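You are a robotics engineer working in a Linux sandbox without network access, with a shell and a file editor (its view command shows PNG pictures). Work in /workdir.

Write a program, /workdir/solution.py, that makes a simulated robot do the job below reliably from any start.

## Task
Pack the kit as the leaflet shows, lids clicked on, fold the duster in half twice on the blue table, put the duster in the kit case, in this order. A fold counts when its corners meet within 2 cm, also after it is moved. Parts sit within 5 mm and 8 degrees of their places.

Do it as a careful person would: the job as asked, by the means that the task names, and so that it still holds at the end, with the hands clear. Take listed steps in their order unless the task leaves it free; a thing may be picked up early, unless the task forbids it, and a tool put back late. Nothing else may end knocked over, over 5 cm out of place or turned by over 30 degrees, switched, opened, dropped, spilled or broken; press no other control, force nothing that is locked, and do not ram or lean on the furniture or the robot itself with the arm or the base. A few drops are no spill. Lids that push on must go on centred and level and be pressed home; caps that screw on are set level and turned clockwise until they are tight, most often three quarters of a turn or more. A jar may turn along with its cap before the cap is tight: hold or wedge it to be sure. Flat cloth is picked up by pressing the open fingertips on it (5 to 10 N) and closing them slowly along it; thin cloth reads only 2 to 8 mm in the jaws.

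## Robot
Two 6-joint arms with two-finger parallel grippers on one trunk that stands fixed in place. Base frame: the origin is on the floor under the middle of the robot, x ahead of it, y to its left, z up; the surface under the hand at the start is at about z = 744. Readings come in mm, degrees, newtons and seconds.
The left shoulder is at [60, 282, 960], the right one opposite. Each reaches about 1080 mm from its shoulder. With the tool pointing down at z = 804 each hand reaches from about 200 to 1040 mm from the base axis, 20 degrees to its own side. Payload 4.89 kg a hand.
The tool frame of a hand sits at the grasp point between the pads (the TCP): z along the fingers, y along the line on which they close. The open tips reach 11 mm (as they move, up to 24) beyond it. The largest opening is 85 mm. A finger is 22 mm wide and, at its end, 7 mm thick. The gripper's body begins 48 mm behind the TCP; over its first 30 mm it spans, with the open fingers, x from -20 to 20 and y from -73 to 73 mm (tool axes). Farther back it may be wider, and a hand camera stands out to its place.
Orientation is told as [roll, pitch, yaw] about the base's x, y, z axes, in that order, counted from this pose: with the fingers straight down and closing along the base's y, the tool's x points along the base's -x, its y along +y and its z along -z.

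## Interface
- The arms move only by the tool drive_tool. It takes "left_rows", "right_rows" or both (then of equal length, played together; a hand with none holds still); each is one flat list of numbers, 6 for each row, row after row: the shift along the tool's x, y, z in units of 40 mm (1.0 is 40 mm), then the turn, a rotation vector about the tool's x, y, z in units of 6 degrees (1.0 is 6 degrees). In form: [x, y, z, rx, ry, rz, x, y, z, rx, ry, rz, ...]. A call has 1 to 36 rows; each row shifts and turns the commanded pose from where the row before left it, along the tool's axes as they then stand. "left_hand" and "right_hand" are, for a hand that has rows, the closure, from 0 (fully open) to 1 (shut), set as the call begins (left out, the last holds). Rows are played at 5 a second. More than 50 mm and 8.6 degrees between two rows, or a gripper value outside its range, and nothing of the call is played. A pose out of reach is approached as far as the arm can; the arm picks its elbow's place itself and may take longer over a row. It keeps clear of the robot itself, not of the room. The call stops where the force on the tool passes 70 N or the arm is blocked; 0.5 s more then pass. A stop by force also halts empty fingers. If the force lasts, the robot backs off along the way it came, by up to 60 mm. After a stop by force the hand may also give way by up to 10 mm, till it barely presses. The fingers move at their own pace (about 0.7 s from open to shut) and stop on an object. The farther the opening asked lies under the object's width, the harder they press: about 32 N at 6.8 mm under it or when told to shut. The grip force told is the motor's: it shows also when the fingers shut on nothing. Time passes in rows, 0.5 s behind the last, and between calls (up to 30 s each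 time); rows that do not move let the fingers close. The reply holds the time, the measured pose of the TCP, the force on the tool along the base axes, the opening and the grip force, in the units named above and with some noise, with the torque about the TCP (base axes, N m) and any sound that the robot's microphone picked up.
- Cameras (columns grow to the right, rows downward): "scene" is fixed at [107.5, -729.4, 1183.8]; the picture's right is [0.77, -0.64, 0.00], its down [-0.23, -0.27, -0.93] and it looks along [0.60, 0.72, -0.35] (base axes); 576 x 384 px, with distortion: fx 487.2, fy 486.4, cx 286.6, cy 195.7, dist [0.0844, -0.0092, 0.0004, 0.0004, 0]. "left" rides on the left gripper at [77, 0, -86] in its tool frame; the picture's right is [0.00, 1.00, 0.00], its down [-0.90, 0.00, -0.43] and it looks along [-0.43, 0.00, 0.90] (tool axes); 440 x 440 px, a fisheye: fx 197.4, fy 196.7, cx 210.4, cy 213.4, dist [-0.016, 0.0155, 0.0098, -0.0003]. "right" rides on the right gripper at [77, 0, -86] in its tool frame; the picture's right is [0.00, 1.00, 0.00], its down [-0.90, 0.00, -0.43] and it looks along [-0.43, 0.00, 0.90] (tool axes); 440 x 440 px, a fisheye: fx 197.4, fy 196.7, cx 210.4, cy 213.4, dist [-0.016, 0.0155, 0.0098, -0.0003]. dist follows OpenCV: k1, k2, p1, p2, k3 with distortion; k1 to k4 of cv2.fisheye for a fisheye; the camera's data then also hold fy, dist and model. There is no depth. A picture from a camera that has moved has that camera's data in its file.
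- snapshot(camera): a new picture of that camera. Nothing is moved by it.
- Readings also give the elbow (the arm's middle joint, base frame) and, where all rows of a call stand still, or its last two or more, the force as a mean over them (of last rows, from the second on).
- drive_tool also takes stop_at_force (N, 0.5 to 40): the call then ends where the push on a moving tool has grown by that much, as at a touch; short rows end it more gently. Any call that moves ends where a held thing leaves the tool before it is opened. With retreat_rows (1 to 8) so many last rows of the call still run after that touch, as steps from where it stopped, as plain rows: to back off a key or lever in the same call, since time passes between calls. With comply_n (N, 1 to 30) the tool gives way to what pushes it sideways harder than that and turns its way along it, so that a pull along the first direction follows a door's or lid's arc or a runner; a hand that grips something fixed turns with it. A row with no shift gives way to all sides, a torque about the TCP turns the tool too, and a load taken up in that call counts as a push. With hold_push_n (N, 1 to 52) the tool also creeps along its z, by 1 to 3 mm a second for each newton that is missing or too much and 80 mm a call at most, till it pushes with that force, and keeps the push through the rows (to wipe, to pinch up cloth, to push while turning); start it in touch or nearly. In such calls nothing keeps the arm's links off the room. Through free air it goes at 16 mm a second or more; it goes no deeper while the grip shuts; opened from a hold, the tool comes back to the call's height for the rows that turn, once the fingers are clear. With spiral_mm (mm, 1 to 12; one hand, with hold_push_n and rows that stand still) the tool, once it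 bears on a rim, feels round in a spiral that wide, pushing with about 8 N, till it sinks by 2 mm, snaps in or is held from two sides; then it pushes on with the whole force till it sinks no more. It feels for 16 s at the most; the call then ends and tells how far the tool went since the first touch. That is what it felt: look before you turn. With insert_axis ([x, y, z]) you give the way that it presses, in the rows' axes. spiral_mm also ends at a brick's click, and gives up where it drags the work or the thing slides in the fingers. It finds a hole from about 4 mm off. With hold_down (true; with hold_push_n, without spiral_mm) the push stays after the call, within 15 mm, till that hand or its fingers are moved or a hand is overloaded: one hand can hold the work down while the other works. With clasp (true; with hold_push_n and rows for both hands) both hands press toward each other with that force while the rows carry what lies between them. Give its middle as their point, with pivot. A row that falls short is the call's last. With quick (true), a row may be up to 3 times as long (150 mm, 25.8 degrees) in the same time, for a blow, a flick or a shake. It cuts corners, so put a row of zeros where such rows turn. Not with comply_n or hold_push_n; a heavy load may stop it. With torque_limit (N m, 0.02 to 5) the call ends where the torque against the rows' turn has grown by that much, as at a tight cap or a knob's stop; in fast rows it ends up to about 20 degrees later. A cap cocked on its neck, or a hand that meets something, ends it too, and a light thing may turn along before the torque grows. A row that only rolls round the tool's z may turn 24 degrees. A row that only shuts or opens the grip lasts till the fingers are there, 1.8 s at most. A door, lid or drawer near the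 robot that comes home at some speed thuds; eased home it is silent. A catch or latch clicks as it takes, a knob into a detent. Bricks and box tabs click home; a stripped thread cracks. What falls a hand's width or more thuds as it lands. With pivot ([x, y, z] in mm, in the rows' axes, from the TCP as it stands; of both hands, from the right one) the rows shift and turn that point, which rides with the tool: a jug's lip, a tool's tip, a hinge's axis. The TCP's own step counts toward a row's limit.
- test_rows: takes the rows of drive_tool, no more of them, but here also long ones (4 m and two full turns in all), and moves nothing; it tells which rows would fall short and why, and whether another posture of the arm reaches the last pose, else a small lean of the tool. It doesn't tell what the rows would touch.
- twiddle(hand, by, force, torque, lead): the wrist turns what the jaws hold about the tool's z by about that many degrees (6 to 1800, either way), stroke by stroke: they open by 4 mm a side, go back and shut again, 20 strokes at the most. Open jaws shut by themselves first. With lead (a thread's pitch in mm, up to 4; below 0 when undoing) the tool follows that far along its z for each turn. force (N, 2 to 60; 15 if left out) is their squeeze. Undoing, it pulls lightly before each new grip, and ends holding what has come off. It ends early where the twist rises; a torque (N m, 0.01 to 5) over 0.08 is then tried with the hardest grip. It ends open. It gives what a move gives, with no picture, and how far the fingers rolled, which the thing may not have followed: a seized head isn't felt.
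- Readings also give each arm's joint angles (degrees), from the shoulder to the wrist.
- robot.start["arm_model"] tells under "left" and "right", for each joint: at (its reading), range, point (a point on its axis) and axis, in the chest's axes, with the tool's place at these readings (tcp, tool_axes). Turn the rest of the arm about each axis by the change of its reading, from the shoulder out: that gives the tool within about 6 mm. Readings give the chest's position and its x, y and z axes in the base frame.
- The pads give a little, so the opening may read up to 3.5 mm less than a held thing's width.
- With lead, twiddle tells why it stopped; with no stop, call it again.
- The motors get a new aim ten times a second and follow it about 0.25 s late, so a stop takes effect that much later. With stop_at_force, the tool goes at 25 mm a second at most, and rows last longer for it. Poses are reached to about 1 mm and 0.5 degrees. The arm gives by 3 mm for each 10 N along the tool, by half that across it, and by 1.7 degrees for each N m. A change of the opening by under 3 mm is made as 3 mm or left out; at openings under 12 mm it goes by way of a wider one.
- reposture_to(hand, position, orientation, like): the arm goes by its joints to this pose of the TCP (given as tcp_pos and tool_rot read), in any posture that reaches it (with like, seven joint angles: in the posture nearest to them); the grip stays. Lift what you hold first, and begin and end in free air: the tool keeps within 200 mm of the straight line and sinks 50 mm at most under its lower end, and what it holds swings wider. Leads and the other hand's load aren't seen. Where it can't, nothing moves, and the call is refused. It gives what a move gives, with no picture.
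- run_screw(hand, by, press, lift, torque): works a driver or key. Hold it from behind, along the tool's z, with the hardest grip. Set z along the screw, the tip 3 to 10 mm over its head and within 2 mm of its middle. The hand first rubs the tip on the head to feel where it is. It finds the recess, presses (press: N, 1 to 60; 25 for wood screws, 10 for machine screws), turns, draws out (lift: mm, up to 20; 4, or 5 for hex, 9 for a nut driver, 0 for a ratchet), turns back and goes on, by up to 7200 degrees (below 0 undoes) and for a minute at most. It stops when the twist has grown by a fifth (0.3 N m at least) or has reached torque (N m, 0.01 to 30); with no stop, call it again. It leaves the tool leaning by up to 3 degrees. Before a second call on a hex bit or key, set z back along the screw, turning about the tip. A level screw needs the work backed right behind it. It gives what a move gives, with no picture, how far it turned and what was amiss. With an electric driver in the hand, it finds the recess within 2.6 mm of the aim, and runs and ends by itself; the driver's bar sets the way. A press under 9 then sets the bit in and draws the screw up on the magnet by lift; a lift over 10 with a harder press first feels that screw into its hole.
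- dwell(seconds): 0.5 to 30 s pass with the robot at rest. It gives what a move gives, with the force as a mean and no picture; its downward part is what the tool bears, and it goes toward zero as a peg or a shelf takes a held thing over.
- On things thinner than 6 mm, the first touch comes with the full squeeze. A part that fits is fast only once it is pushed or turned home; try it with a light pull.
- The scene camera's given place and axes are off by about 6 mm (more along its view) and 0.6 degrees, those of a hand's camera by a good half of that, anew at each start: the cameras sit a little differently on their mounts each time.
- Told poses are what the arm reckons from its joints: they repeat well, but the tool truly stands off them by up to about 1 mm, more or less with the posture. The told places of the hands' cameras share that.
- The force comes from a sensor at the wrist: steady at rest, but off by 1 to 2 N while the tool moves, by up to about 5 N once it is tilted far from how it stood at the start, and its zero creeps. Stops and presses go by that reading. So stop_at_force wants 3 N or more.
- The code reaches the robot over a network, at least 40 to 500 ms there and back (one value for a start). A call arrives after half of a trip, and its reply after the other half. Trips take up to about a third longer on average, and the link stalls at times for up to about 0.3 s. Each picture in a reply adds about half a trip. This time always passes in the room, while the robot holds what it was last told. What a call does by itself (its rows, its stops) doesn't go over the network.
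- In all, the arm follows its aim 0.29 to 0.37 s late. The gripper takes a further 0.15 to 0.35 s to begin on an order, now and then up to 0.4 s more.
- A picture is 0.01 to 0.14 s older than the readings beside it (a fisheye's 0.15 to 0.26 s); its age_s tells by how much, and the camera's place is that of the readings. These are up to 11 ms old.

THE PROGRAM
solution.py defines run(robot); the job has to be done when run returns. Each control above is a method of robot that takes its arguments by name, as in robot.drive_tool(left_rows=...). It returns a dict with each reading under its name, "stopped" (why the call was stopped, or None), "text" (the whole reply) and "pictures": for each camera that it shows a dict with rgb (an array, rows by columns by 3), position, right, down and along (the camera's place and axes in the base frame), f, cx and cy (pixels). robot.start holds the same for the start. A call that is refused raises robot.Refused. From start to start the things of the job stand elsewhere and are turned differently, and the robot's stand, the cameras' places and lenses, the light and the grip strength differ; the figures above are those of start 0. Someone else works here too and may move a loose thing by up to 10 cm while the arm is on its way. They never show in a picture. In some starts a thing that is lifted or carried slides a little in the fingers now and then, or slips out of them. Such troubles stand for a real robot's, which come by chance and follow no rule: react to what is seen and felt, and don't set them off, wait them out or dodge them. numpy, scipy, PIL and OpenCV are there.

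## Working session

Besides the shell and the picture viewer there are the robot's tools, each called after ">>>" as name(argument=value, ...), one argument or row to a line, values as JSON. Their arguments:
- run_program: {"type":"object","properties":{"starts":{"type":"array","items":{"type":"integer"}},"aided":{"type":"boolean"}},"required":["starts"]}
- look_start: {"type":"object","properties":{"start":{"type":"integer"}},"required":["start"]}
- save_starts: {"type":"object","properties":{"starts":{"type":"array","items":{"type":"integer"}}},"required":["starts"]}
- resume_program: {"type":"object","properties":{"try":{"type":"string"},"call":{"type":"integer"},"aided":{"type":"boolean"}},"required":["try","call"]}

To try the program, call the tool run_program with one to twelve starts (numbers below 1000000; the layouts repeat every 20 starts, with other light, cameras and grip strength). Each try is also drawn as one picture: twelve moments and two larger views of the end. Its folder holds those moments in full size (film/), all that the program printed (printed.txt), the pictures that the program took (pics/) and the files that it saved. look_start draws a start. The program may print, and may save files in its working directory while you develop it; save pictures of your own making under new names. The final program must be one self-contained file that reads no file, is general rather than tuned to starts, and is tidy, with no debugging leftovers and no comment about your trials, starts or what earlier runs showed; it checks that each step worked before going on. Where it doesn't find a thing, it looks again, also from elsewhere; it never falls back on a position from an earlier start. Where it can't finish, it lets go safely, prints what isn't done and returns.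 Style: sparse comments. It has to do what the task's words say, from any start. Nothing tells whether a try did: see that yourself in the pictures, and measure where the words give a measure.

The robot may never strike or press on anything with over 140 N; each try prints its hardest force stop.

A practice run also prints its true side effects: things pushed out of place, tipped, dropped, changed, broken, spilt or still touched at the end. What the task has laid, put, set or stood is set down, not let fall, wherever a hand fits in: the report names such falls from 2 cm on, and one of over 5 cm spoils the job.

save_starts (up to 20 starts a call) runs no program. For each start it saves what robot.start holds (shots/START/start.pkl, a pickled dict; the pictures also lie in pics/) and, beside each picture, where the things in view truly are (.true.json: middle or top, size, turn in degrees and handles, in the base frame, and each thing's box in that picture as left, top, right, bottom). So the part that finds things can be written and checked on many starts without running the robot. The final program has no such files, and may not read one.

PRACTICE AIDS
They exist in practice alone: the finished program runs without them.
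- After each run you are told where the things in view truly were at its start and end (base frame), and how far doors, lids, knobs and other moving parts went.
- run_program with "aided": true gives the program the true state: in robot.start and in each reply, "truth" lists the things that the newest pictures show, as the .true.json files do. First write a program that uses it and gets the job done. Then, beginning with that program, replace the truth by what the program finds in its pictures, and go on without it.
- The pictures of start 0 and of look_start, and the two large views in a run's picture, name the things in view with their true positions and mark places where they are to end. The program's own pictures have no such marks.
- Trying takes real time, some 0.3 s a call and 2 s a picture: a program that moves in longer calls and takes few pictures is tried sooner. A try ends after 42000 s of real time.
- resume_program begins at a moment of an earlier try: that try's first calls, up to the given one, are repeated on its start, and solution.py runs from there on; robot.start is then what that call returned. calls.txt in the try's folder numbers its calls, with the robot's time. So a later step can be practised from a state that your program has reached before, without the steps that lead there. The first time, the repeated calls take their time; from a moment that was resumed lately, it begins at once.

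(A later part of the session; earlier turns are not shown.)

```bash
cd /workdir && cat dev/src/6_cloth.py
```

```text
PLEAT = 42  # the opening that gathers the cloth into a pleat
Sheet = namedtuple("Sheet", "outline middle area")  # the outline runs anticlockwise, a point every 2 mm


def sheet_from(contour):
    closed = np.vstack([contour, contour[:1]])
    arc = vec(0, np.cumsum(norm(np.diff(closed, axis=0))))
    outline = np.stack([np.interp(np.arange(0, arc[-1], 2), arc, column) for column in closed.T], 1)
    moments, area = cv2.moments(outline.astype(np.float32)), cv2.contourArea(outline.astype(np.float32), True)
    return Sheet(outline[::1 if area > 0 else -1], vec(moments["m10"], moments["m01"]) / moments["m00"], abs(area))


def corner_angles(outline, reach):
    ahead, behind = (np.roll(outline, k * reach // 2, 0) - outline for k in (-1, 1))
    return (bearing(behind) - bearing(ahead)) % 360


def squareness(outline):
    """How much each point of an outline looks like one of the cloth's own corners, from 0 to 1."""
    return np.mean([ramp(abs(corner_angles(outline, reach) - 90 - 120 / reach), 12 + 240 / reach, 4)
                    for reach in (12, 20, 32, 50, 80)], 0)


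def straight_sides(outline):
    """Stretches of an outline that may be edges of the cloth: (merit, first, last), the best one first."""
    count, corners, sides = len(outline), squareness(outline), []
    peaks = (corners == ndimage.maximum_filter1d(corners, 15, mode="wrap")) & (corners > 0.1)
    ends = np.flatnonzero(peaks | (np.arange(count) % 6 == 0))
    for first, last in itertools.permutations(ends, 2):
        chord, steps = outline[last] - outline[first], (last - first) % count
        if 135 < norm(chord) < 330 and steps < 0.7 * norm(chord):
            inset = (outline[(first + np.arange(steps)) % count] - outline[first]) @ left_of(unit(chord))
            merit = corners[first] + corners[last] + norm(chord) / 200 - abs(inset).mean() / 12 + inset.min() / 25
            sides.append((merit, first, last))
    return sorted(sides, reverse=True)


def four_sides(outline):
    """Lines through an outline's four sides: the corners where they meet and the share of each that is there."""
    box = cv2.boxPoints(cv2.minAreaRect(outline.astype(np.float32))).astype(float)
    box = box[np.argsort(bearing(box - box.mean(0)))]
    normals, offsets, shares = [], [], []
    for a, b in zip(box, np.roll(box, -1, 0)):
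        along, inset = (outline - a) @ unit(b - a), (outline - a) @ left_of(unit(b - a))
        near = (inset < 35) & (along > 10) & (along < norm(b - a) - 10)
        terms = np.stack([1 - along / norm(b - a), along / norm(b - a)], 1)[near]
        lines = grid((-6, -6), (24, 24), 1).reshape(-1, 2)
        line = lines[np.exp(-((lines @ terms.T - inset[near]) / 3) ** 2).sum(1).argmax()]
        on = abs(terms @ line - inset[near]) < 4
        line = np.linalg.lstsq(terms[on], inset[near][on])[0]
        a, b = np.array([a, b]) + line[:, None] * left_of(unit(b - a))
        normals.append(left_of(unit(b - a)))
        offsets.append(normals[-1] @ a)
        shares.append(2 * on.sum() / (norm(b - a) - 20))
    corners = [np.linalg.solve([normals[i - 1], normals[i]], [offsets[i - 1], offsets[i]]) for i in range(4)]
    return np.array(corners), vec(shares)


def side_lengths(corners):
    return norm(np.roll(corners, -1, 0) - corners)


def crease(tips, first):
    """The line that mirrors the side from tips[first] on, and the one opposite, onto themselves: point and direction."""
    a, b, c, d = np.roll(tips - tips.mean(0), -first, 0) @ (1, 1j)
    return tips.mean(0), toward(np.angle(a * b + c * d, deg=True) / 2)


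def splay_for(span):
    """How far two hands with their fingertips this far apart have to lean away from each other."""
    return max(215 - span, 0) / 9.3


def level_reach(hand, pose):
    """The pose, pitched as far as the arm needs it to while both fingertips stay level; None if too far."""
    for pitch in sorted(range(-28, 29, 4), key=abs):
        pitched = pose + vec(0, 0, 0, 0, pitch * toward(pose[3]))
        if norm(pitched[4:]) < 31 and stretch_of(hand, pitched) < FULL_STRETCH - 2:
            return pitched if abs(pose[3] - heading(hand, pose)) < 160 else None
    return None


class Folder:
    """Spreads the duster, folds it and lays it in the case."""

    def __init__(self, room):
        self.room, self.rig = room, room.rig
        self.middle = room.cells[room.yellow].mean(0) if room.yellow.any() else room.on_table(300, 0)
        room.yellow[:] = False
        self.things = room.obstacles() + UP * room.z
        self.across = bearing(left_of(room.inward))
        self.held_line, self.length = None, None
        case = room.table_coordinates(self.things[room.gap_to_case(self.things) == 0])
        self.lane = max(case[:, 1].max() + 180, room.table_coordinates(vec(room.front[0] + 200, 0))[1])
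        self.margin = np.clip(760 - distance(room.packer, room.on_table(0, self.lane)), 0, 100) / 2

    def place(self, depth, sideways=0.0):
        return self.room.on_table(self.margin + depth, self.lane + sideways)

    def holds(self, hand):
        return 0.6 < self.rig.width(hand) < 16

    def gap_to_things(self, hand, pose):
        balls = arm_balls(hand, pose)
        return (cdist(balls[:, :3], self.things).min(1) - balls[:, 3]).min()

    def aside(self, hand, xy):
        """A waiting pose that leaves the other hand room to work here."""
        y = SIDE[hand] * np.clip(SIDE[hand] * xy[1] + 440, 100, 800)
        return vec(max(xy[0] - 130, 380), y, self.room.z + 220, 0, 0, 0)

    def trace_cloth(self, view):
        room = self.room
        points = at_height(grid(self.middle - 285, self.middle + 285, 1.5), room.z + 2)
        inside = room.gap_to_case(points) == 0
        points[..., 2] += inside * (TRAY_FLOOR + 3)
        row = (room.gap_to_case(points) < 15) & (abs(room.case_coordinates(points)[..., 1] / room.size - ROW) < 45)
        seen = view.sees(points)
        free = seen & (room.table_coordinates(points)[..., 0] > 2) & ~(row & (view.colour("brown", points) > 0.3))
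        yellow = largest(ndimage.binary_opening((view.colour("yellow", points) > 0.35) & free, iterations=2))
        if yellow.sum() < 2000:
            return None, False
        blue, around = pixels(cv2.GaussianBlur(view.blue, (0, 0), 0.6), view.project(points)), ndimage.binary_dilation(yellow, iterations=7)
        cloth = largest((blue < (np.median(blue[yellow]) + np.median(blue[around & ~yellow])) / 2) & around & free)
        border = max(cv2.findContours(cloth.astype(np.uint8), cv2.RETR_EXTERNAL, cv2.CHAIN_APPROX_NONE)[0], key=len)[:, 0]
        contour = ndimage.gaussian_filter1d(points[border[:, 1], border[:, 0], :2], 0.9, axis=0, mode="wrap")
        return sheet_from(contour), not (cloth & ~ndimage.binary_erosion(seen, iterations=2)).any()

    def look(self, height):
        """The duster's outline from above."""
        room, rig, sheet = self.room, self.rig, None
        for attempt in range(4):
            options = []
            for hand, turn in itertools.product(HANDS, range(-140, 141, 20)):
                yaw = heading(hand, self.middle) + turn
                pose = vec(self.middle + 85 * toward(yaw), room.z + height + 40 * attempt, yaw, 0, 0)
                options.append((max(stretch_of(hand, pose), FULL_STRETCH) + 40 * (hand != room.packer)
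                                + 99 * cramped(hand, pose) + abs(yaw - rig.pose(hand)[3]) / 20, hand, pose))
            _, hand, pose = min(options, key=lambda o: o[0])
            rig.travel({hand: pose, OTHER[hand]: self.aside(OTHER[hand], pose)}, grip=85, rest=1)
            view = rig.view(hand)
            sheet, whole = self.trace_cloth(view)
            dbg_sheet(self, view, sheet, whole)  #D
            if sheet:
                self.middle = sheet.middle
            else:
                yellow = largest(mean_seen(mosaic(room.overview(attempt), "yellow", at_height(room.cells, room.z))) > 0.4)
                self.middle = room.cells[yellow].mean(0) if yellow.any() else self.middle
            if whole:
                break
        if not sheet:
            raise Trouble("the duster is not in view")
        return sheet

    def moved(self, poses, xy, height, turn=0.0, tilt=0.0, wider=0.0):
        """The poses of the hands, moved as one; tilt points the fingers away from the robot."""
        middle = np.mean([p[:2] for p in poses.values()], 0)
        swing = spin(-tilt * left_of(self.room.inward), 0) @ spin(0, 0, turn)
        arms = {hand: spin(0, 0, turn)[:2, :2] @ (p[:2] - middle) for hand, p in poses.items()}
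        return {hand: pose_of(vec(xy + arms[hand] + unit(arms[hand]) * wider / 2, self.room.z + height),
                              swing @ frame(p)[1], p[3] + turn) for hand, p in poses.items()}

    def go(self, stations, **options):
        return self.rig.move({hand: [s[hand] for s in stations] for hand in stations[0]}, **options)

    def carry(self, stations, **options):
        touched = self.go(stations, **options)
        if not all(self.holds(hand) for hand in stations[0]):
            raise Trouble("the duster slipped from the fingers")
        return touched

    def skew(self, poses):
        """The turn that brings the two hands side by side."""
        return wrap(self.across - bearing(poses["left"][:2] - poses["right"][:2]))

    def approach(self, poses):
        middle, turn = (poses["left"][:2] + poses["right"][:2]) / 2, self.skew(poses)
        wider = max(330 - 2 * norm(poses["left"][:2] - middle), 0)
        return [self.moved(poses, middle, 60 + 110 * t, turn * t, wider=wider * t) for t in (1, 0.67, 0.33, 0)]

    def two_hand_grip(self, a, b):
        """Poses for a pinch at both points, closing across the line between them; None if there are none."""
        best, most = None, 0
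        for (left, right), more, flips in itertools.product(((a, b), (b, a)), (0, 6, 12), ((0, 0), (0, 180), (180, 0))):
            line = wrap(bearing(left - right), self.across)
            if abs(line - self.across) > 115:
                continue
            splay = (splay_for(norm(a - b)) + more) * toward(line)
            poses = {"left": level_reach("left", vec(left, self.room.z, line - 180 + flips[0], -splay)),
                     "right": level_reach("right", vec(right, self.room.z, line - flips[1], splay))}
            if any(p is None for p in poses.values()):
                continue
            for p in poses.values():
                p[:2] += 0.3 * p[4:]
            gap = min(gap_between_arms(poses), *[self.gap_to_things(hand, p) for hand, p in poses.items()])
            merit = min(gap, 30) + 40 - more - sum(flips) / 30 - abs(line - self.across) / 10
            if gap > 10 and merit > most and min(map(gap_between_arms, self.approach(poses))) > 5:
                best, most = poses, merit
        return best

    def press(self, poses, width, force):
        """Sets the fingertips on the cloth with this force; tells what the wrists then read."""
        rig, hands = self.rig, list(poses)
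        rig.move({hand: p + vec(0, 0, 16 - tip_gain(width) + 0.2 * norm(p[4:]), 0, 0, 0) for hand, p in poses.items()},
                 step=25, rest=2)
        zero = {hand: np.clip(rig.force(hand)[2], -2, 2) for hand in hands}
        for hand in hands:
            rig.shift([hand], -45 * UP, step=2.5, stop_at_force=3)
        for _ in range(4):
            rig.stay(hands, 4, hold_push_n=force + max(zero.values()))
            if all(rig.force(hand)[2] - zero[hand] > force - 1.5 for hand in hands):
                break
        return force + max(zero.values())

    def pinch(self, poses, width, thickness=0.6):
        """Presses the open fingertips on the cloth and closes them along it."""
        rig, hands = self.rig, list(poses)
        rig.stay(hands, 5, grip=0, hold_push_n=self.press(poses, width, 7))
        rig.shift(hands, UP * 14, step=7)
        dbg("WIDTH", [rig.width(hand) for hand in hands], [rig.pose(hand) - poses[hand] for hand in hands])  #D
        if min(rig.width(hand) for hand in hands) < thickness:
            self.unpinch(poses, width)
            raise Trouble("the fingers missed the duster")
        return {hand: rig.pose(hand) for hand in hands}

    def unpinch(self, poses, width, pull=None):
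        """Opens the fingers while they press on the cloth, which pulls the pinched pleat flat."""
        rig, hands = self.rig, list(poses)
        force = self.press(poses, 0, 4)
        for opening in np.linspace(0, width, 4)[1:]:
            rig.stay(hands, 3, grip=opening, hold_push_n=force)
        if pull is not None:
            rig.shift(hands, vec(pull, 0), step=6, hold_push_n=force)
        rig.shift(hands, 30 * UP, step=10)
        rig.rise(hands, self.room.z + 150)

    def release(self, hands, width=30):
        rig = self.rig
        rig.stay(hands, 3, grip=width)
        rig.move({hand: rig.pose(hand) - vec(rig.tool(hand)[1][:, 2] * 28, 0, 0, 0) for hand in hands}, step=10)
        rig.rise(hands, self.room.z + 150)

    def draw_out(self, sheet):
        """Hangs the duster from its likeliest corner and lays it out before the robot."""
        room, options = self.room, []
        corners = squareness(sheet.outline) + ramp(corner_angles(sheet.outline, 20), 170, 90) / 3
        for i in np.flatnonzero(corners == ndimage.maximum_filter1d(corners, 15, mode="wrap")):
            tip = sheet.outline[i]
            inward = unit(np.take(sheet.outline, range(i - 15, i + 16), 0, mode="wrap").mean(0) - tip)
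            for hand, askew in itertools.product(HANDS, (0, 30, -30)):
                yaw = wrap(bearing(inward) + 90 + askew, heading(hand, tip), 180)
                floor = np.interp(room.gap_to_case(tip + 35 * inward), (0, 30), (DECK * room.size, 0))
                pose = level_reach(hand, vec(tip + 35 * inward, room.z + floor, yaw, 0, 0))
                if pose is not None and room.table_coordinates(pose)[0] > 25:
                    options.append((corners[i] + (tip - sheet.middle)[1] / 500 - abs(askew) / 200 - norm(pose[4:]) / 150
                                    - distance(hand, tip) / 5000 + min(self.gap_to_things(hand, pose), 10) / 10, hand, pose))
        if not options:
            raise Trouble("the duster is out of reach")
        _, hand, pose = max(options, key=lambda o: o[0])
        dbg_plan("draw", {hand: pose})  #D
        self.rig.travel({hand: pose + vec(0, 0, 130, 0, 0, 0), OTHER[hand]: self.aside(OTHER[hand], min(
            pose[:2], self.place(135, -SIDE[hand] * 150), key=lambda p: p[1] * SIDE[hand]))}, grip=PLEAT)
        self.pinch({hand: pose}, PLEAT)
        outer = np.sign(left_of(toward(pose[3])) @ (pose[:2] - sheet.middle)) * SIDE[hand]
        yaw = wrap(self.across - 90 * outer, heading(hand, self.place(135)))
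        yaw = np.clip(yaw, *(heading(hand, self.place(135)) + vec(-140, 140)))
        way = [{hand: vec(self.place(135, 45 + sideways * SIDE[hand]), room.z + height, yaw, 0, 0)}
               for sideways, height in ((-190, 400), (-190, 370), (125, 55), (165, 18), (165, 0))]
        self.carry([{hand: pose + vec(0, 0, 200, 0, 0, 0)}, way[0]], step=30, rest=6)
        self.carry(way[1:4], step=22)
        self.unpinch(way[4], PLEAT)
        self.middle, self.held_line = self.place(135, 45), None

    def spread(self, sheet):
        """Takes the likeliest edge in both hands, pulls it taut and lays the duster down behind it."""
        room, outline, tried = self.room, sheet.outline, []
        for merit, first, last in straight_sides(outline):
            ends = outline[[first, last]]
            inward = left_of(unit(ends[1] - ends[0]))
            if len(tried) > 5:
                break
            if room.table_coordinates(ends)[:, 0].max() < 8 or any(norm(ends - t).max() < 40 for t in tried):
                continue
            if self.held_line is not None and cdist(ends, self.held_line).min(1).max() < 45:
                continue
            tried.append(ends)
            points = []
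            for along in (range(first + 8, first + 40), range(last - 8, last - 40, -1)):
                edge = np.take(outline, along, 0, mode="wrap")
                depths = [cv2.pointPolygonTest(outline.astype(np.float32), p, True) for p in edge + (PLEAT + 12) * inward]
                points.append(edge[np.minimum(depths, 8).argmax()] + (PLEAT / 2 + 10) * inward)
            poses = self.two_hand_grip(*points) if norm(points[0] - points[1]) > 95 else None
            dbg("side", merit, ends.ravel(), poses is not None)  #D
            if poses:
                dbg_plan("spread", poses)  #D
                self.held_line = ends
                self.go(self.approach(poses), grip=PLEAT)
                self.lay_out(self.pinch(poses, PLEAT), toward(bearing(inward) + self.skew(poses)) @ room.inward > 0)
                return
        self.draw_out(sheet)

    def lay_out(self, poses, toward_robot):
        middle, turn = (poses["left"][:2] + poses["right"][:2]) / 2, self.skew(poses)
        self.carry([self.moved(poses, middle + (self.place(190) - middle) * t, 80 + 250 * t ** 0.5, turn * t)
                    for t in np.linspace(0, 1, 6)], step=30)
        poses = {hand: vec(self.rig.pose(hand)[:3], wrap(self.across, poses[hand][3] + turn, 180), 0, 0) for hand in HANDS}
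        slack = 420 - norm(poses["left"][:2] - poses["right"][:2])
        self.carry([self.moved(poses, self.place(190), 330, wider=slack)], step=4, stop_at_force=4)
        poses = {hand: vec(self.rig.pose(hand)[:3], poses[hand][3:]) for hand in HANDS}
        span = norm(poses["left"][:2] - poses["right"][:2])
        for hand, pose in poses.items():
            pose[4:] = -SIDE[hand] * splay_for(span - 10) * toward(self.across)
        dbg_hang(self, "span", span)  #D
        start, end = (370, 70) if toward_robot else (10, 300)
        landing = ((0, 260), (0.28, 220)) if 240 < span < 290 else ((0, 300), (0.2, 245))
        self.carry([self.moved(poses, self.place(start), 330, wider=-8)], step=30, rest=6)
        self.carry([self.moved(poses, self.place(start + (end - start) * t), height, wider=-8)
                    for t, height in landing + ((0.9, 42), (1, 18))], step=18)
        self.unpinch(self.moved(poses, self.place(end), 0, wider=-4), PLEAT, np.sign(end - start) * 24 * self.room.inward)
        edge = end + np.sign(end - start) * 50
        self.held_line = np.linspace(self.place(edge, -170), self.place(edge, 170), 30)
        self.middle = self.place(180)

    def smooth(self, corners, curled):
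        """Sweeps curled corners open and presses them down."""
        room, rig = self.room, self.rig
        for corner in corners[curled]:
            out = unit(corner - corners.mean(0))
            hand = min(HANDS, key=lambda h: abs(distance(h, corner) - 550))
            yaw = wrap(bearing(out), heading(hand, corner), 180)
            way = [vec(corner - inset * out, room.z + height, yaw, 0, 0) for inset, height in ((75, 130), (75, 5), (14, 5))]
            rig.travel({hand: way[0], OTHER[hand]: self.aside(OTHER[hand], corner)}, grip=0)
            rig.move({hand: way[1]}, step=25)
            rig.move({hand: way[2]}, step=8)
            rig.shift([hand], -10 * UP, step=2, stop_at_force=3)
            rig.rise([hand], room.z + 150)

    def fold(self, corners, tips, second):
        """Pinches the middle line so that the halves hang together, and lays them down."""
        room = self.room
        mids, lengths = (corners + np.roll(corners, -1, 0)) / 2, side_lengths(corners)
        i = lengths[:2].argmax() if second else abs((mids[:2] - mids[2:]) @ room.inward).argmin()
        middle, along = crease(tips, i)
        reach = np.sort((mids[[i, i + 2]] - middle) @ along) + vec(14, -14)
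        poses = self.two_hand_grip(*(middle + reach[:, None] * along))
        if not poses:
            raise Trouble("the middle of the duster is out of reach")
        dbg_plan("fold", poses)  #D
        self.go(self.approach(poses), grip=50)
        poses = self.pinch(poses, 50)
        hang, turn = self.length / 2 - 25, self.skew(poses)
        self.open_side = np.sign(turn) * left_of(room.inward) + room.inward
        tilt = next((t for t in range(35, 0, -5) if not any(
            cramped(*item) for item in self.moved(poses, self.place(35), 40, turn, t).items())), 0)
        self.carry([self.moved(poses, middle, hang + 40)], step=20)
        self.carry([self.moved(poses, middle + (self.place(305) - middle) * t, hang + 40, turn * t, 20 * t)
                    for t in np.linspace(0.125, 1, 8)], step=25, rest=5)
        dbg_hang(self, "hang", hang)  #D
        self.carry([self.moved(poses, self.place(depth), height, turn, lean) for depth, height, lean in (
            (303, hang + 12, 20), (195, hang - 25, tilt), (105, 40, tilt), (70, 18, tilt), (50, 14, tilt))], step=12)
        dbg_hang(self, "laid", tilt)  #D
        self.release(HANDS, 20)
        self.middle, self.held_line = self.place(105), np.linspace(self.place(30, -170), self.place(30, 170), 30)

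    def stow(self, corners):
        """Pinches all layers next to the four corners, so that these stay together, and lays the duster in the tray."""
        room, rig, hand = self.room, self.rig, self.room.packer
        corner, tray, options = corners[(corners @ self.open_side).argmax()], room.in_case(TRAY), []
        out, half = unit(corner - corners.mean(0)), norm(corner - corners.mean(0))
        for side, way in itertools.product((90, -90), (45, 135, 225, 315)):
            ahead = toward(room.case[2] + way)
            pose = level_reach(hand, vec(corner - 55 * out, room.z + 4, wrap(bearing(out) + side, heading(hand, corner)), 0, 0))
            end = vec(tray + (half - 55 - PLEAT / 2) * ahead, room.z + TRAY_FLOOR + 4, wrap(bearing(ahead) + side, heading(hand, tray)), 0, 0)
            if pose is not None:
                options.append((min(self.gap_to_things(hand, end + vec(0, 0, 40, 0, 0, 0)), 25) + 20 * (way < 180)
                                - max(abs(end[3] - heading(hand, tray)), 140) - abs(end[3] - pose[3]) / 20, pose, ahead, end))
        if not options:
            raise Trouble("the folded duster is out of reach")
        _, pose, ahead, end = max(options, key=lambda o: o[0])
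        dbg_plan("stow", {hand: pose})  #D
        rig.travel({hand: pose + vec(0, 0, 70, 0, 0, 0), OTHER[hand]: self.aside(OTHER[hand], pose)}, grip=PLEAT + 6)
        pose = self.pinch({hand: pose}, PLEAT + 6, 4.5)[hand]
        hang = 2 * half - 55 - PLEAT / 2
        way = [end + vec(-back * ahead, height, 0, 0, 0) for back, height in ((hang, hang + 10), (hang - 45, hang - 25), (20, 35), (0, 16))]
        over = cdist(np.linspace(pose[:2], way[0][:2], 30), self.things[:, :2]).min(0) < 110
        top = max(self.things[over, 2], default=room.z) + hang + 25
        self.carry([{hand: vec(p[:2], top, p[3], 0, 0)} for p in (pose - vec(50 * out, 0, 0, 0, 0), way[0])], step=20, turn=6, rest=4)
        dbg_hang(self, "hang", hang)  #D
        self.carry([{hand: p} for p in way], step=12)
        dbg_hang(self, "laid", hang)  #D
        self.unpinch({hand: end}, PLEAT + 6, PLEAT / 2 * ahead)
        self.middle, self.held_line = tray, None

    def shape(self, sheet, folds):
        """The duster's corners if it has the shape that so many folds give, else None."""
        corners, shares = four_sides(sheet.outline)
        lengths = side_lengths(corners)
        dbg("SHAPE", folds, lengths, shares, cdist(corners, sheet.outline).min(1))  #D
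        if folds == 0:
            diagonals = norm(corners[:2] - corners[2:])
            fits = lengths.min() > 235 and np.ptp(lengths) < 14 and np.ptp(diagonals) < 20 and shares.min() > 0.7
        else:
            wanted = self.length * vec(1, 1, 3 - folds, 3 - folds) / 2
            fits = abs(np.sort(lengths) - wanted).max() < 22 and shares.min() > 0.5
        return corners if fits else None

    def put_down(self):
        """Lowers whatever the hands hold onto the table and lets go."""
        hands = [hand for hand in HANDS if self.holds(hand)]
        if hands and max(self.rig.pose(hand)[2] for hand in hands) > self.room.z + 40:
            if len(hands) == 1:
                self.rig.rise([OTHER[hands[0]]], self.room.z + 200)
                self.rig.move({OTHER[hands[0]]: self.aside(OTHER[hands[0]], self.place(200))})
            poses = {hand: self.rig.pose(hand) for hand in hands}
            self.go([self.moved(poses, self.place(200), height) for height in (400, 25)], step=30)
            self.middle = self.place(200)
        self.rig.stay(HANDS, 3, grip=50)
        self.rig.rise(HANDS, self.room.z + 150)

    def finish(self):
        folds, areas, smoothed = 0, [], False
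        for _ in range(12):
            try:
                sheet = self.look(180 if folds else 240)
                corners = self.shape(sheet, min(folds, 2))
                if folds == 3:
                    return
                if corners is None:
                    stuck = not areas or len(areas) > 3 and max(areas[-2:] + [sheet.area]) < 55000
                    folds, areas, smoothed = 0, [0] if stuck else areas + [sheet.area], False
                    self.draw_out(sheet) if stuck else self.spread(sheet)
                    continue
                gaps = cdist(corners, sheet.outline).min(1)
                if folds == 0 and gaps.max() > 8 and not smoothed:
                    self.smooth(corners, gaps > 8)
                    smoothed = True
                    continue
                if folds == 0:
                    self.length = side_lengths(corners).mean()
                    self.fold(corners, corners + unit(sheet.middle - corners) * 2 * np.clip(gaps - 4, 0, 15)[:, None], False)
                elif folds == 1:
                    self.fold(corners, corners, True)
                else:
                    self.stow(corners)
                folds += 1
            except Trouble as trouble:
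                dbg("TROUBLE", "duster", trouble)  #D
                self.put_down()
        raise Trouble("the duster is not folded and in the case")
```

```bash
cd /workdir && cat dev/exp.py dev/src/8_dbg.py dev/src/9_run.py dev/build.py
```

```text
OVERHANG, BITE = 32, 27
def under(xy, z, ahead, width, tilt=45):
    """The pose whose lower fingertip is at this place, with the fingers leaning ahead."""
    cos, sin = toward(tilt)
    tip = vec(xy, z) + vec(sin * ahead, -cos) * tip_gain(width) + vec(cos * ahead, sin) * width / 2
    return vec(tip, bearing(ahead) + 90, tilt * ahead)

SKEW, W = 25, 38
class F(Folder):
    def pinch(self, poses, width, thickness=0.6):
        rig, hands = self.rig, list(poses)
        force = self.press(poses, width, 7)
        for opening in vec(np.arange(width - 5, 12, -6), 0):
            rig.stay(hands, 2 if opening else 4, grip=opening, hold_push_n=force)
        rig.shift(hands, UP * 14, step=7)
        dbg("WIDTH", [rig.width(hand) for hand in hands]); dbg_hang(self, 'pinched', 0)
        return {hand: rig.pose(hand) for hand in hands}
    def fold(self, corners, tips, second):
        room = self.room
        mids, lengths = (corners + np.roll(corners, -1, 0)) / 2, side_lengths(corners)
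        i = lengths[:2].argmax() if second else abs((mids[:2] - mids[2:]) @ room.inward).argmin()
        middle, along = crease(tips, i); along = along * np.sign(along @ room.inward)
        reach = np.sort((mids[[i, i + 2]] - middle) @ along) + vec(26 if second else 14, -14)
        poses = self.two_hand_grip(*(middle + reach[:, None] * along))
        dbg_plan("fold", poses)
        self.go(self.approach(poses), grip=W)
        poses = self.pinch(poses, W)
        hang, turn = self.length / 2 - 18, self.skew(poses) - SKEW * second
        self.open_side = -np.sign(turn) * left_of(room.inward) - room.inward
        ahead = toward(bearing(room.inward) - SKEW * second); half = norm(poses['left'][:2] - poses['right'][:2]) / 2
        base = room.on_table(-half * np.sin(np.radians(SKEW * second)), self.lane + 110 * second)
        at = lambda d: base + d * ahead
        end = 137 + (-OVERHANG - room.table_coordinates(base - left_of(ahead) * (half + 26))[0]) / (ahead @ room.inward) if second else 190
        self.carry([self.moved(poses, middle, hang + 40)], step=20)
        self.carry([self.moved(poses, middle + (at(-30) - middle) * t, hang + 40, turn * t, -20 * t) for t in np.linspace(0.125, 1, 8)], step=25, rest=5)
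        dbg_hang(self, "hang", hang)
        self.carry([self.moved(poses, at(depth), height, turn, -lean) for depth, height, lean in (
            (-30, hang - 40, 20), (20, hang - 45, 25), (70, 45, 35), (110, 28, 35), (end - 20, 18, 35), (end, 14, 35))], step=12)
        self.release(HANDS, 20)
        self.middle = at(end - 55)
    def peek(self, name):
        dbg_hang(self, name, 0); tag('own', label=name, room=state(self.room))
    def clasp(self, hand, edge, ahead):
        rig, z = self.rig, self.room.z
        rig.move({hand: under(edge - 25 * ahead, z + 80, ahead, 76)}, grip=76)
        bite = (-8 - self.room.table_coordinates(edge)[0]) / (ahead @ self.room.inward); dbg('TRY bite', bite)
        rig.move({hand: [under(edge + d * ahead, z + h, ahead, 76) for d, h in ((-25, -36), (bite - 14, -36))]}, step=15)
        self.peek('under')
        rig.move({hand: under(edge + bite * ahead, z + 4, ahead, 76)}, step=6)
        self.peek('lifted')
        for w in (62, 49, 36, 24, 12, 0):
            rig.move({hand: under(edge + bite * ahead, z + 4, ahead, w)}, step=5, grip=w)
        rig.stay([hand], 1, grip=0)
        dbg('WIDTH', [rig.width(hand)]); self.peek('shut')
    def unclasp(self, hand, xy, z, ahead, tilt=45):
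        for w in (14, 28, 40):
            self.rig.move({hand: under(xy, z, ahead, w, tilt)}, step=5, grip=w)
        self.rig.move({hand: [under(xy - 42 * ahead, z + 10 + (45 - tilt), ahead, 40, tilt)]}, step=7)
        self.rig.rise([hand], self.room.z + 150)
    def stow2(self):
        global under
        room, rig, hand = self.room, self.rig, 'right'
        C = true_corners(room); corner = room.on_table(*C[:, :2].mean(0)); a = toward(bearing(room.inward) + 45 - SKEW)
        room.park('left')
        self.clasp(hand, corner, a)
        rig.move({hand: [under(corner + d * a, room.z + h, a, 0, t) for d, h, t in ((20, 50, 35), (30, 130, 10), (60, 230, 0), (60, 320, 0))]}, step=20, rest=3)
        self.peek('up')
        tray = room.in_case(TRAY); hang = 0.707 * self.length - BITE; opts = []
        for way, tilt in itertools.product((45, 135, 225, 315), (30, 20, 10)):
            a = toward(room.case[2] + way + 5); end = under(tray - (hang / 2 - BITE / 2) * a, room.z + TRAY_FLOOR + 20, a, 0, tilt)
            end[3] = wrap(end[3], heading(hand, tray))
            opts.append((min(self.gap_to_things(hand, end + vec(0, 0, 15, 0, 0, 0)), 15) + tilt / 3 - max(stretch_of(hand, end), FULL_STRETCH) - max(abs(end[3] - heading(hand, tray)), 150), tilt, end[3], a))
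        _, tilt, yaw, a = max(opts, key=lambda o: o[0]); xy = tray - (hang / 2 - BITE / 2) * a
        old = under
        def under(*k): p = old(*k); p[3] = yaw; return p
        way = [under(xy + d * a, room.z + TRAY_FLOOR + h, a, 0, t) for d, h, t in ((hang + 5, 320, 0), (hang + 5, hang + 5, 0), (hang - 50, hang - 25, tilt / 2), (50, 85, tilt), (15, 45, tilt), (4, 20, tilt))]
        rig.move({hand: way[0]}, step=25, turn=6, rest=4)
        rig.move({hand: way[1:]}, step=12)
        self.peek('laid')
        self.unclasp(hand, xy + 4 * a, room.z + TRAY_FLOOR + 20, a, tilt)
        self.middle = tray

def run(robot):
    robot = Spy(robot)
    try:
        room = resume_room(robot, 35); f = F(room); rig = room.rig; f.middle = f.place(170)
        corners = four_sides(f.look(240).outline)[0]; f.length = side_lengths(corners).mean()
        f.fold(corners, corners, False); corners = four_sides(f.look(180).outline)[0]
        f.fold(corners, corners, True); corners = four_sides(f.look(180).outline)[0]
        f.stow2(); f.look(180)
    except Trouble as t:
        dbg('TROUBLE', t)
    finally:
        dbg_save()
import pickle, time
np.set_printoptions(precision=2, suppress=True, linewidth=260)
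NAMES = {'black jar': 'black cream jar', 'brown jar': 'brown cream jar', 'black lid': 'black jar lid', 'brown lid': 'brown jar lid', 'brush': 'suede brush', 'bottle': 'cleaner bottle', 'cap': 'bottle cap'}
TRUTH, SHOTS = {}, []
RNG = np.random.default_rng()
INJECT = {}
def dbg(*a):
    with open("log.txt", "a") as f: print(*[round(float(x), 2) if isinstance(x, (float, np.floating)) else x for x in a], file=f)
class Spy:
    def __init__(s, robot):
        s.robot, s.start, s.Refused, s.last = robot, robot.start, robot.Refused, robot.start; s.note(robot.start)
        if all(h in (robot.start.get('pictures') or {}) for h in HANDS):
            for h in HANDS: s.shot(h, robot.start)
        else: s.start = s.last = robot.dwell(seconds=0.5)
    def note(s, r):
        for t in r.get('truth') or []: TRUTH[t['name'] + ('_top' if 'top' in t else '')] = t
    def shot(s, h, r):
        SHOTS.append(dict(hand=h, pic=r['pictures'][h], now={k: v for k, v in s.last.items() if k not in ('pictures', 'text', 'truth')}, T=dict(TRUTH), tag=''))
    def snapshot(s, camera):
        r = s.robot.snapshot(camera=camera); s.note(r); s.shot(camera, r); dbg('  #%d' % (len(SHOTS) - 1), camera); return r
    def __getattr__(s, name):
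        def call(**k):
            import sys
            if INJECT and sys._getframe(3).f_code.co_name == 'carry' and sys._getframe(4).f_code.co_name == 'put':
                part = sys._getframe(3).f_locals['part']; rows = k['right_rows']; n = len(rows) // 6
                if n < 36 and n > 3 and INJECT.pop(part.name, 0):
                    cut = 6 * max(1, n - 4 - int(RNG.integers(0, 12))); w = s.last['right_gripper_width']
                    s.robot.drive_tool(right_rows=rows[:cut]); s.robot.drive_tool(right_rows=rows[cut:cut + 18], right_hand=1 - (w + 6) / 85)
                    r = s.last = s.robot.drive_tool(right_rows=[0, 0, -.5, 0, 0, 0] * 3, right_hand=1 - (w - 9) / 85); r['stopped'] = 'injected'; return r
            r = s.last = getattr(s.robot, name)(**k); s.note(r)
            hs = [h for h in HANDS if h + '_rows' in k] or HANDS
            extra = [l[:110] for l in r['text'].split('\n') if not l.startswith(('left_', 'right_', 'chest', 'time', 'truth')) and 'joints allow' not in l]
            dbg('    %.1f' % r['time'], *['%s=%.2f' % (a[:9], b) for a, b in k.items() if 'rows' not in a], *['%s %s %s F%s w%.1f' % (h[0], r[h + '_tcp_pos'], r[h + '_tool_rot'], r[h + '_force'], r[h + '_gripper_width']) for h in hs], *extra)
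            return r
        return call
def tag(name, **k): SHOTS and SHOTS[-1].update(tag=name, **k)
def dbg_save():
    pickle.dump(SHOTS, open('shots.pkl', 'wb'))
def state(room): return dict(z=room.z, size=room.size, case=room.case, errors={h: c.error.copy() for h, c in room.rig.cameras.items()}, tints={h: c.tint for h, c in room.rig.cameras.items()}, packed=list(room.packed), front=room.front, inward=room.inward, depth=room.depth, length=room.length)
def dbg_parts(room, views):
    tag('survey', room=state(room))
    if not TRUTH: return
    c, t = TRUTH['kit case'], TRUTH['blue table_top']; n = toward(wrap(t['yaw'], 0, 90))
    dbg('SURVEY dz', room.z - t['top'][2], 'case', room.case[:2] - c['centre'][:2], wrap(room.case[2] - c['yaw']), 'ds', 100 * room.size - c['size'][0] / 2.48, 'front', room.table_coordinates(vec(t['top'][:2]) - n * t['size'][1] / 2), bearing(room.inward) - bearing(n), room.depth, room.length,
        'parts', [int(norm(room.spots[n].xy - TRUTH[m]['centre'][:2])) if n in room.spots else None for n, m in NAMES.items() if n not in room.packed])
def dbg_lost(room, part, options):
    tag('lost', part=part.name, room=state(room))
    if not TRUTH: return
    t = TRUTH[NAMES[part.name]]
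    dbg('LOST', part.name, 'true tilt', t['tilt'], 'foot', t['foot_top_z'][0] - room.z, 'casegap', room.gap_to_case(vec(t['centre'])), [(int(norm(s.xy - t['centre'][:2])), s.tilt, int(s.floor), round(float(c), 2)) for s, c in sorted(options, key=lambda o: -o[1])[:4]])
def dbg_pick(room, hand, part, place, score, share, within):
    tag('pick' if within > 10 else 'near', part=part.name, room=state(room))
    if TRUTH: dbg('PICK' if within > 10 else 'NEAR', hand, part.name, (place[:2] - TRUTH[NAMES[part.name]]['centre'][:2]) @ room.rig.tool(hand)[1][:2, :2], score, share)
def dbg_put(room, hand, part, goal, foot):
    tag('put', part=part.name, room=state(room))
    if not TRUTH: return
    p, R = room.rig.tool(hand); t = TRUTH[NAMES[part.name]]
    dbg('HELD', part.name, (t['centre'] - p) @ R - UP * (foot - part.shape.height * room.size / 2), t.get('tilt'))
def dbg_done(room, part):
    tag('done', part=part.name, room=state(room))
    if not TRUTH: return
    t = TRUTH[NAMES[part.name]]
    dbg('DONE', part.name, t['centre'] - vec(room.in_case(part.along, ROW), room.z + (part.seat + part.shape.height / 2) * room.size), t.get('tilt'))
TOPS = []
def true_corners(room):
    if 'duster' not in TRUTH: return None
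    C = np.array(TRUTH['duster']['own_corners']); return np.c_[room.table_coordinates(C), C[:, 2] - room.z]
def spreads(C): D = cdist(C, C); return ' '.join('%d%d:%d' % (i, j, D[i, j]) for i in range(4) for j in range(i))
def dbg_sheet(f, view, sheet, whole):
    room = f.room; tag('sheet', room=state(room), middle=f.middle, held_line=f.held_line, lane=f.lane)
    c = sheet.middle if sheet else f.middle; G = grid(c - 230, c + 230, 1)[::-1, ::-1]
    im = np.clip(pixels(view.rgb, view.project(at_height(G, room.z + 2))) * 1.2, 0, 255).astype(np.uint8).copy()
    px = lambda q: (int(round(c[1] + 230 - q[1])), int(round(c[0] + 230 - q[0])))
    for q in (sheet.outline[::3] if sheet else []): cv2.circle(im, px(q), 0, (0, 0, 0), -1)
    if TRUTH:
        for i, q in enumerate(TRUTH['duster']['own_corners']): cv2.circle(im, px(q), 4, (255, 0, 0), 1); cv2.putText(im, str(i), (px(q)[0] + 6, px(q)[1]), 0, .6, (255, 0, 0), 2)
        C = true_corners(room); dbg('SHEET', len(TOPS), whole, int(sheet.area) if sheet else 0, C.round().astype(int).tolist(), spreads(C), TRUTH['duster']['lies_open'])
    TOPS.append((im, px)); cv2.imwrite('top%02d.png' % (len(TOPS) - 1), im[..., ::-1])
def dbg_plan(name, poses):
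    im, px = TOPS[-1]; dbg('PLAN', name, *poses.values(), gap_between_arms(poses) if len(poses) > 1 else '')
    for h, p in poses.items(): e = left_of(toward(p[3])) * 18; cv2.line(im, px(p[:2] - e), px(p[:2] + e), (0, 0, 255) if h == 'left' else (255, 0, 255), 3)
    cv2.putText(im, name, (5, 450), 0, .9, (255, 255, 255), 2); cv2.imwrite('top%02d.png' % (len(TOPS) - 1), im[..., ::-1])
def dbg_hang(f, name, value):
    if not TRUTH: return dbg('HANG', name, value)
    f.rig.robot.snapshot(camera='right'); tag('hang'); C = true_corners(f.room)
    dbg('HANG', name, value, 'tip', f.rig.pose('right')[2] - f.room.z, C.round().astype(int).tolist(), spreads(C))
def resume_room(robot, run):
    import os
    k = int(os.getcwd().split('start')[-1]); SH = pickle.load(open('/workdir/runs/%03d_start%d/shots.pkl' % (run, k), 'rb'))
    st = [s['room'] for s in SH if 'room' in s][-1]; rig = Rig(robot); room = Room.__new__(Room); room.rig, room.packer = rig, 'right'
    for h in HANDS: rig.cameras[h].error, rig.cameras[h].tint = st['errors'][h].copy(), st['tints'][h]
    room.__dict__.update(st); vs = []; T = dict(TRUTH); TRUTH.clear()
    for s in SH[2:8]: rig.now = s['now']; vs.append(rig.view(s['hand'], s['pic']))
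    room.find_parts(vs); rig.now = robot.start; TRUTH.update(T); return room
def run(robot):
    robot = Spy(robot)  #D
    try:
        room = Room(Rig(robot))
        room.survey(0)
        packer = Packer(room)
        for part in PARTS.values():
            packer.pack(part)
        Folder(room).finish()
    except Trouble as trouble:
        print("Not done:", trouble)
    finally:  #D
        dbg_save()  #D
"""build.py [final] [out]: joins src/*.py; lines ending in #D and files named *dbg* are dropped in the final build"""
import glob, sys, re
final = 'final' in sys.argv
out = []
for f in sorted(glob.glob('/workdir/dev/src/*.py')):
    if final and 'dbg' in f: continue
    if 'exp' in sys.argv and '9_run' in f: f = '/workdir/dev/exp.py'
    t = ''.join(l for l in open(f) if not (final and l.rstrip().endswith('#D')))
    out.append(t.strip('\n'))
text = '\n\n\n'.join(out) + '\n'
compile(text, 'solution.py', 'exec')
open('/workdir/solution.py', 'w').write(text)
print(len(text.split('\n')), 'lines')
```

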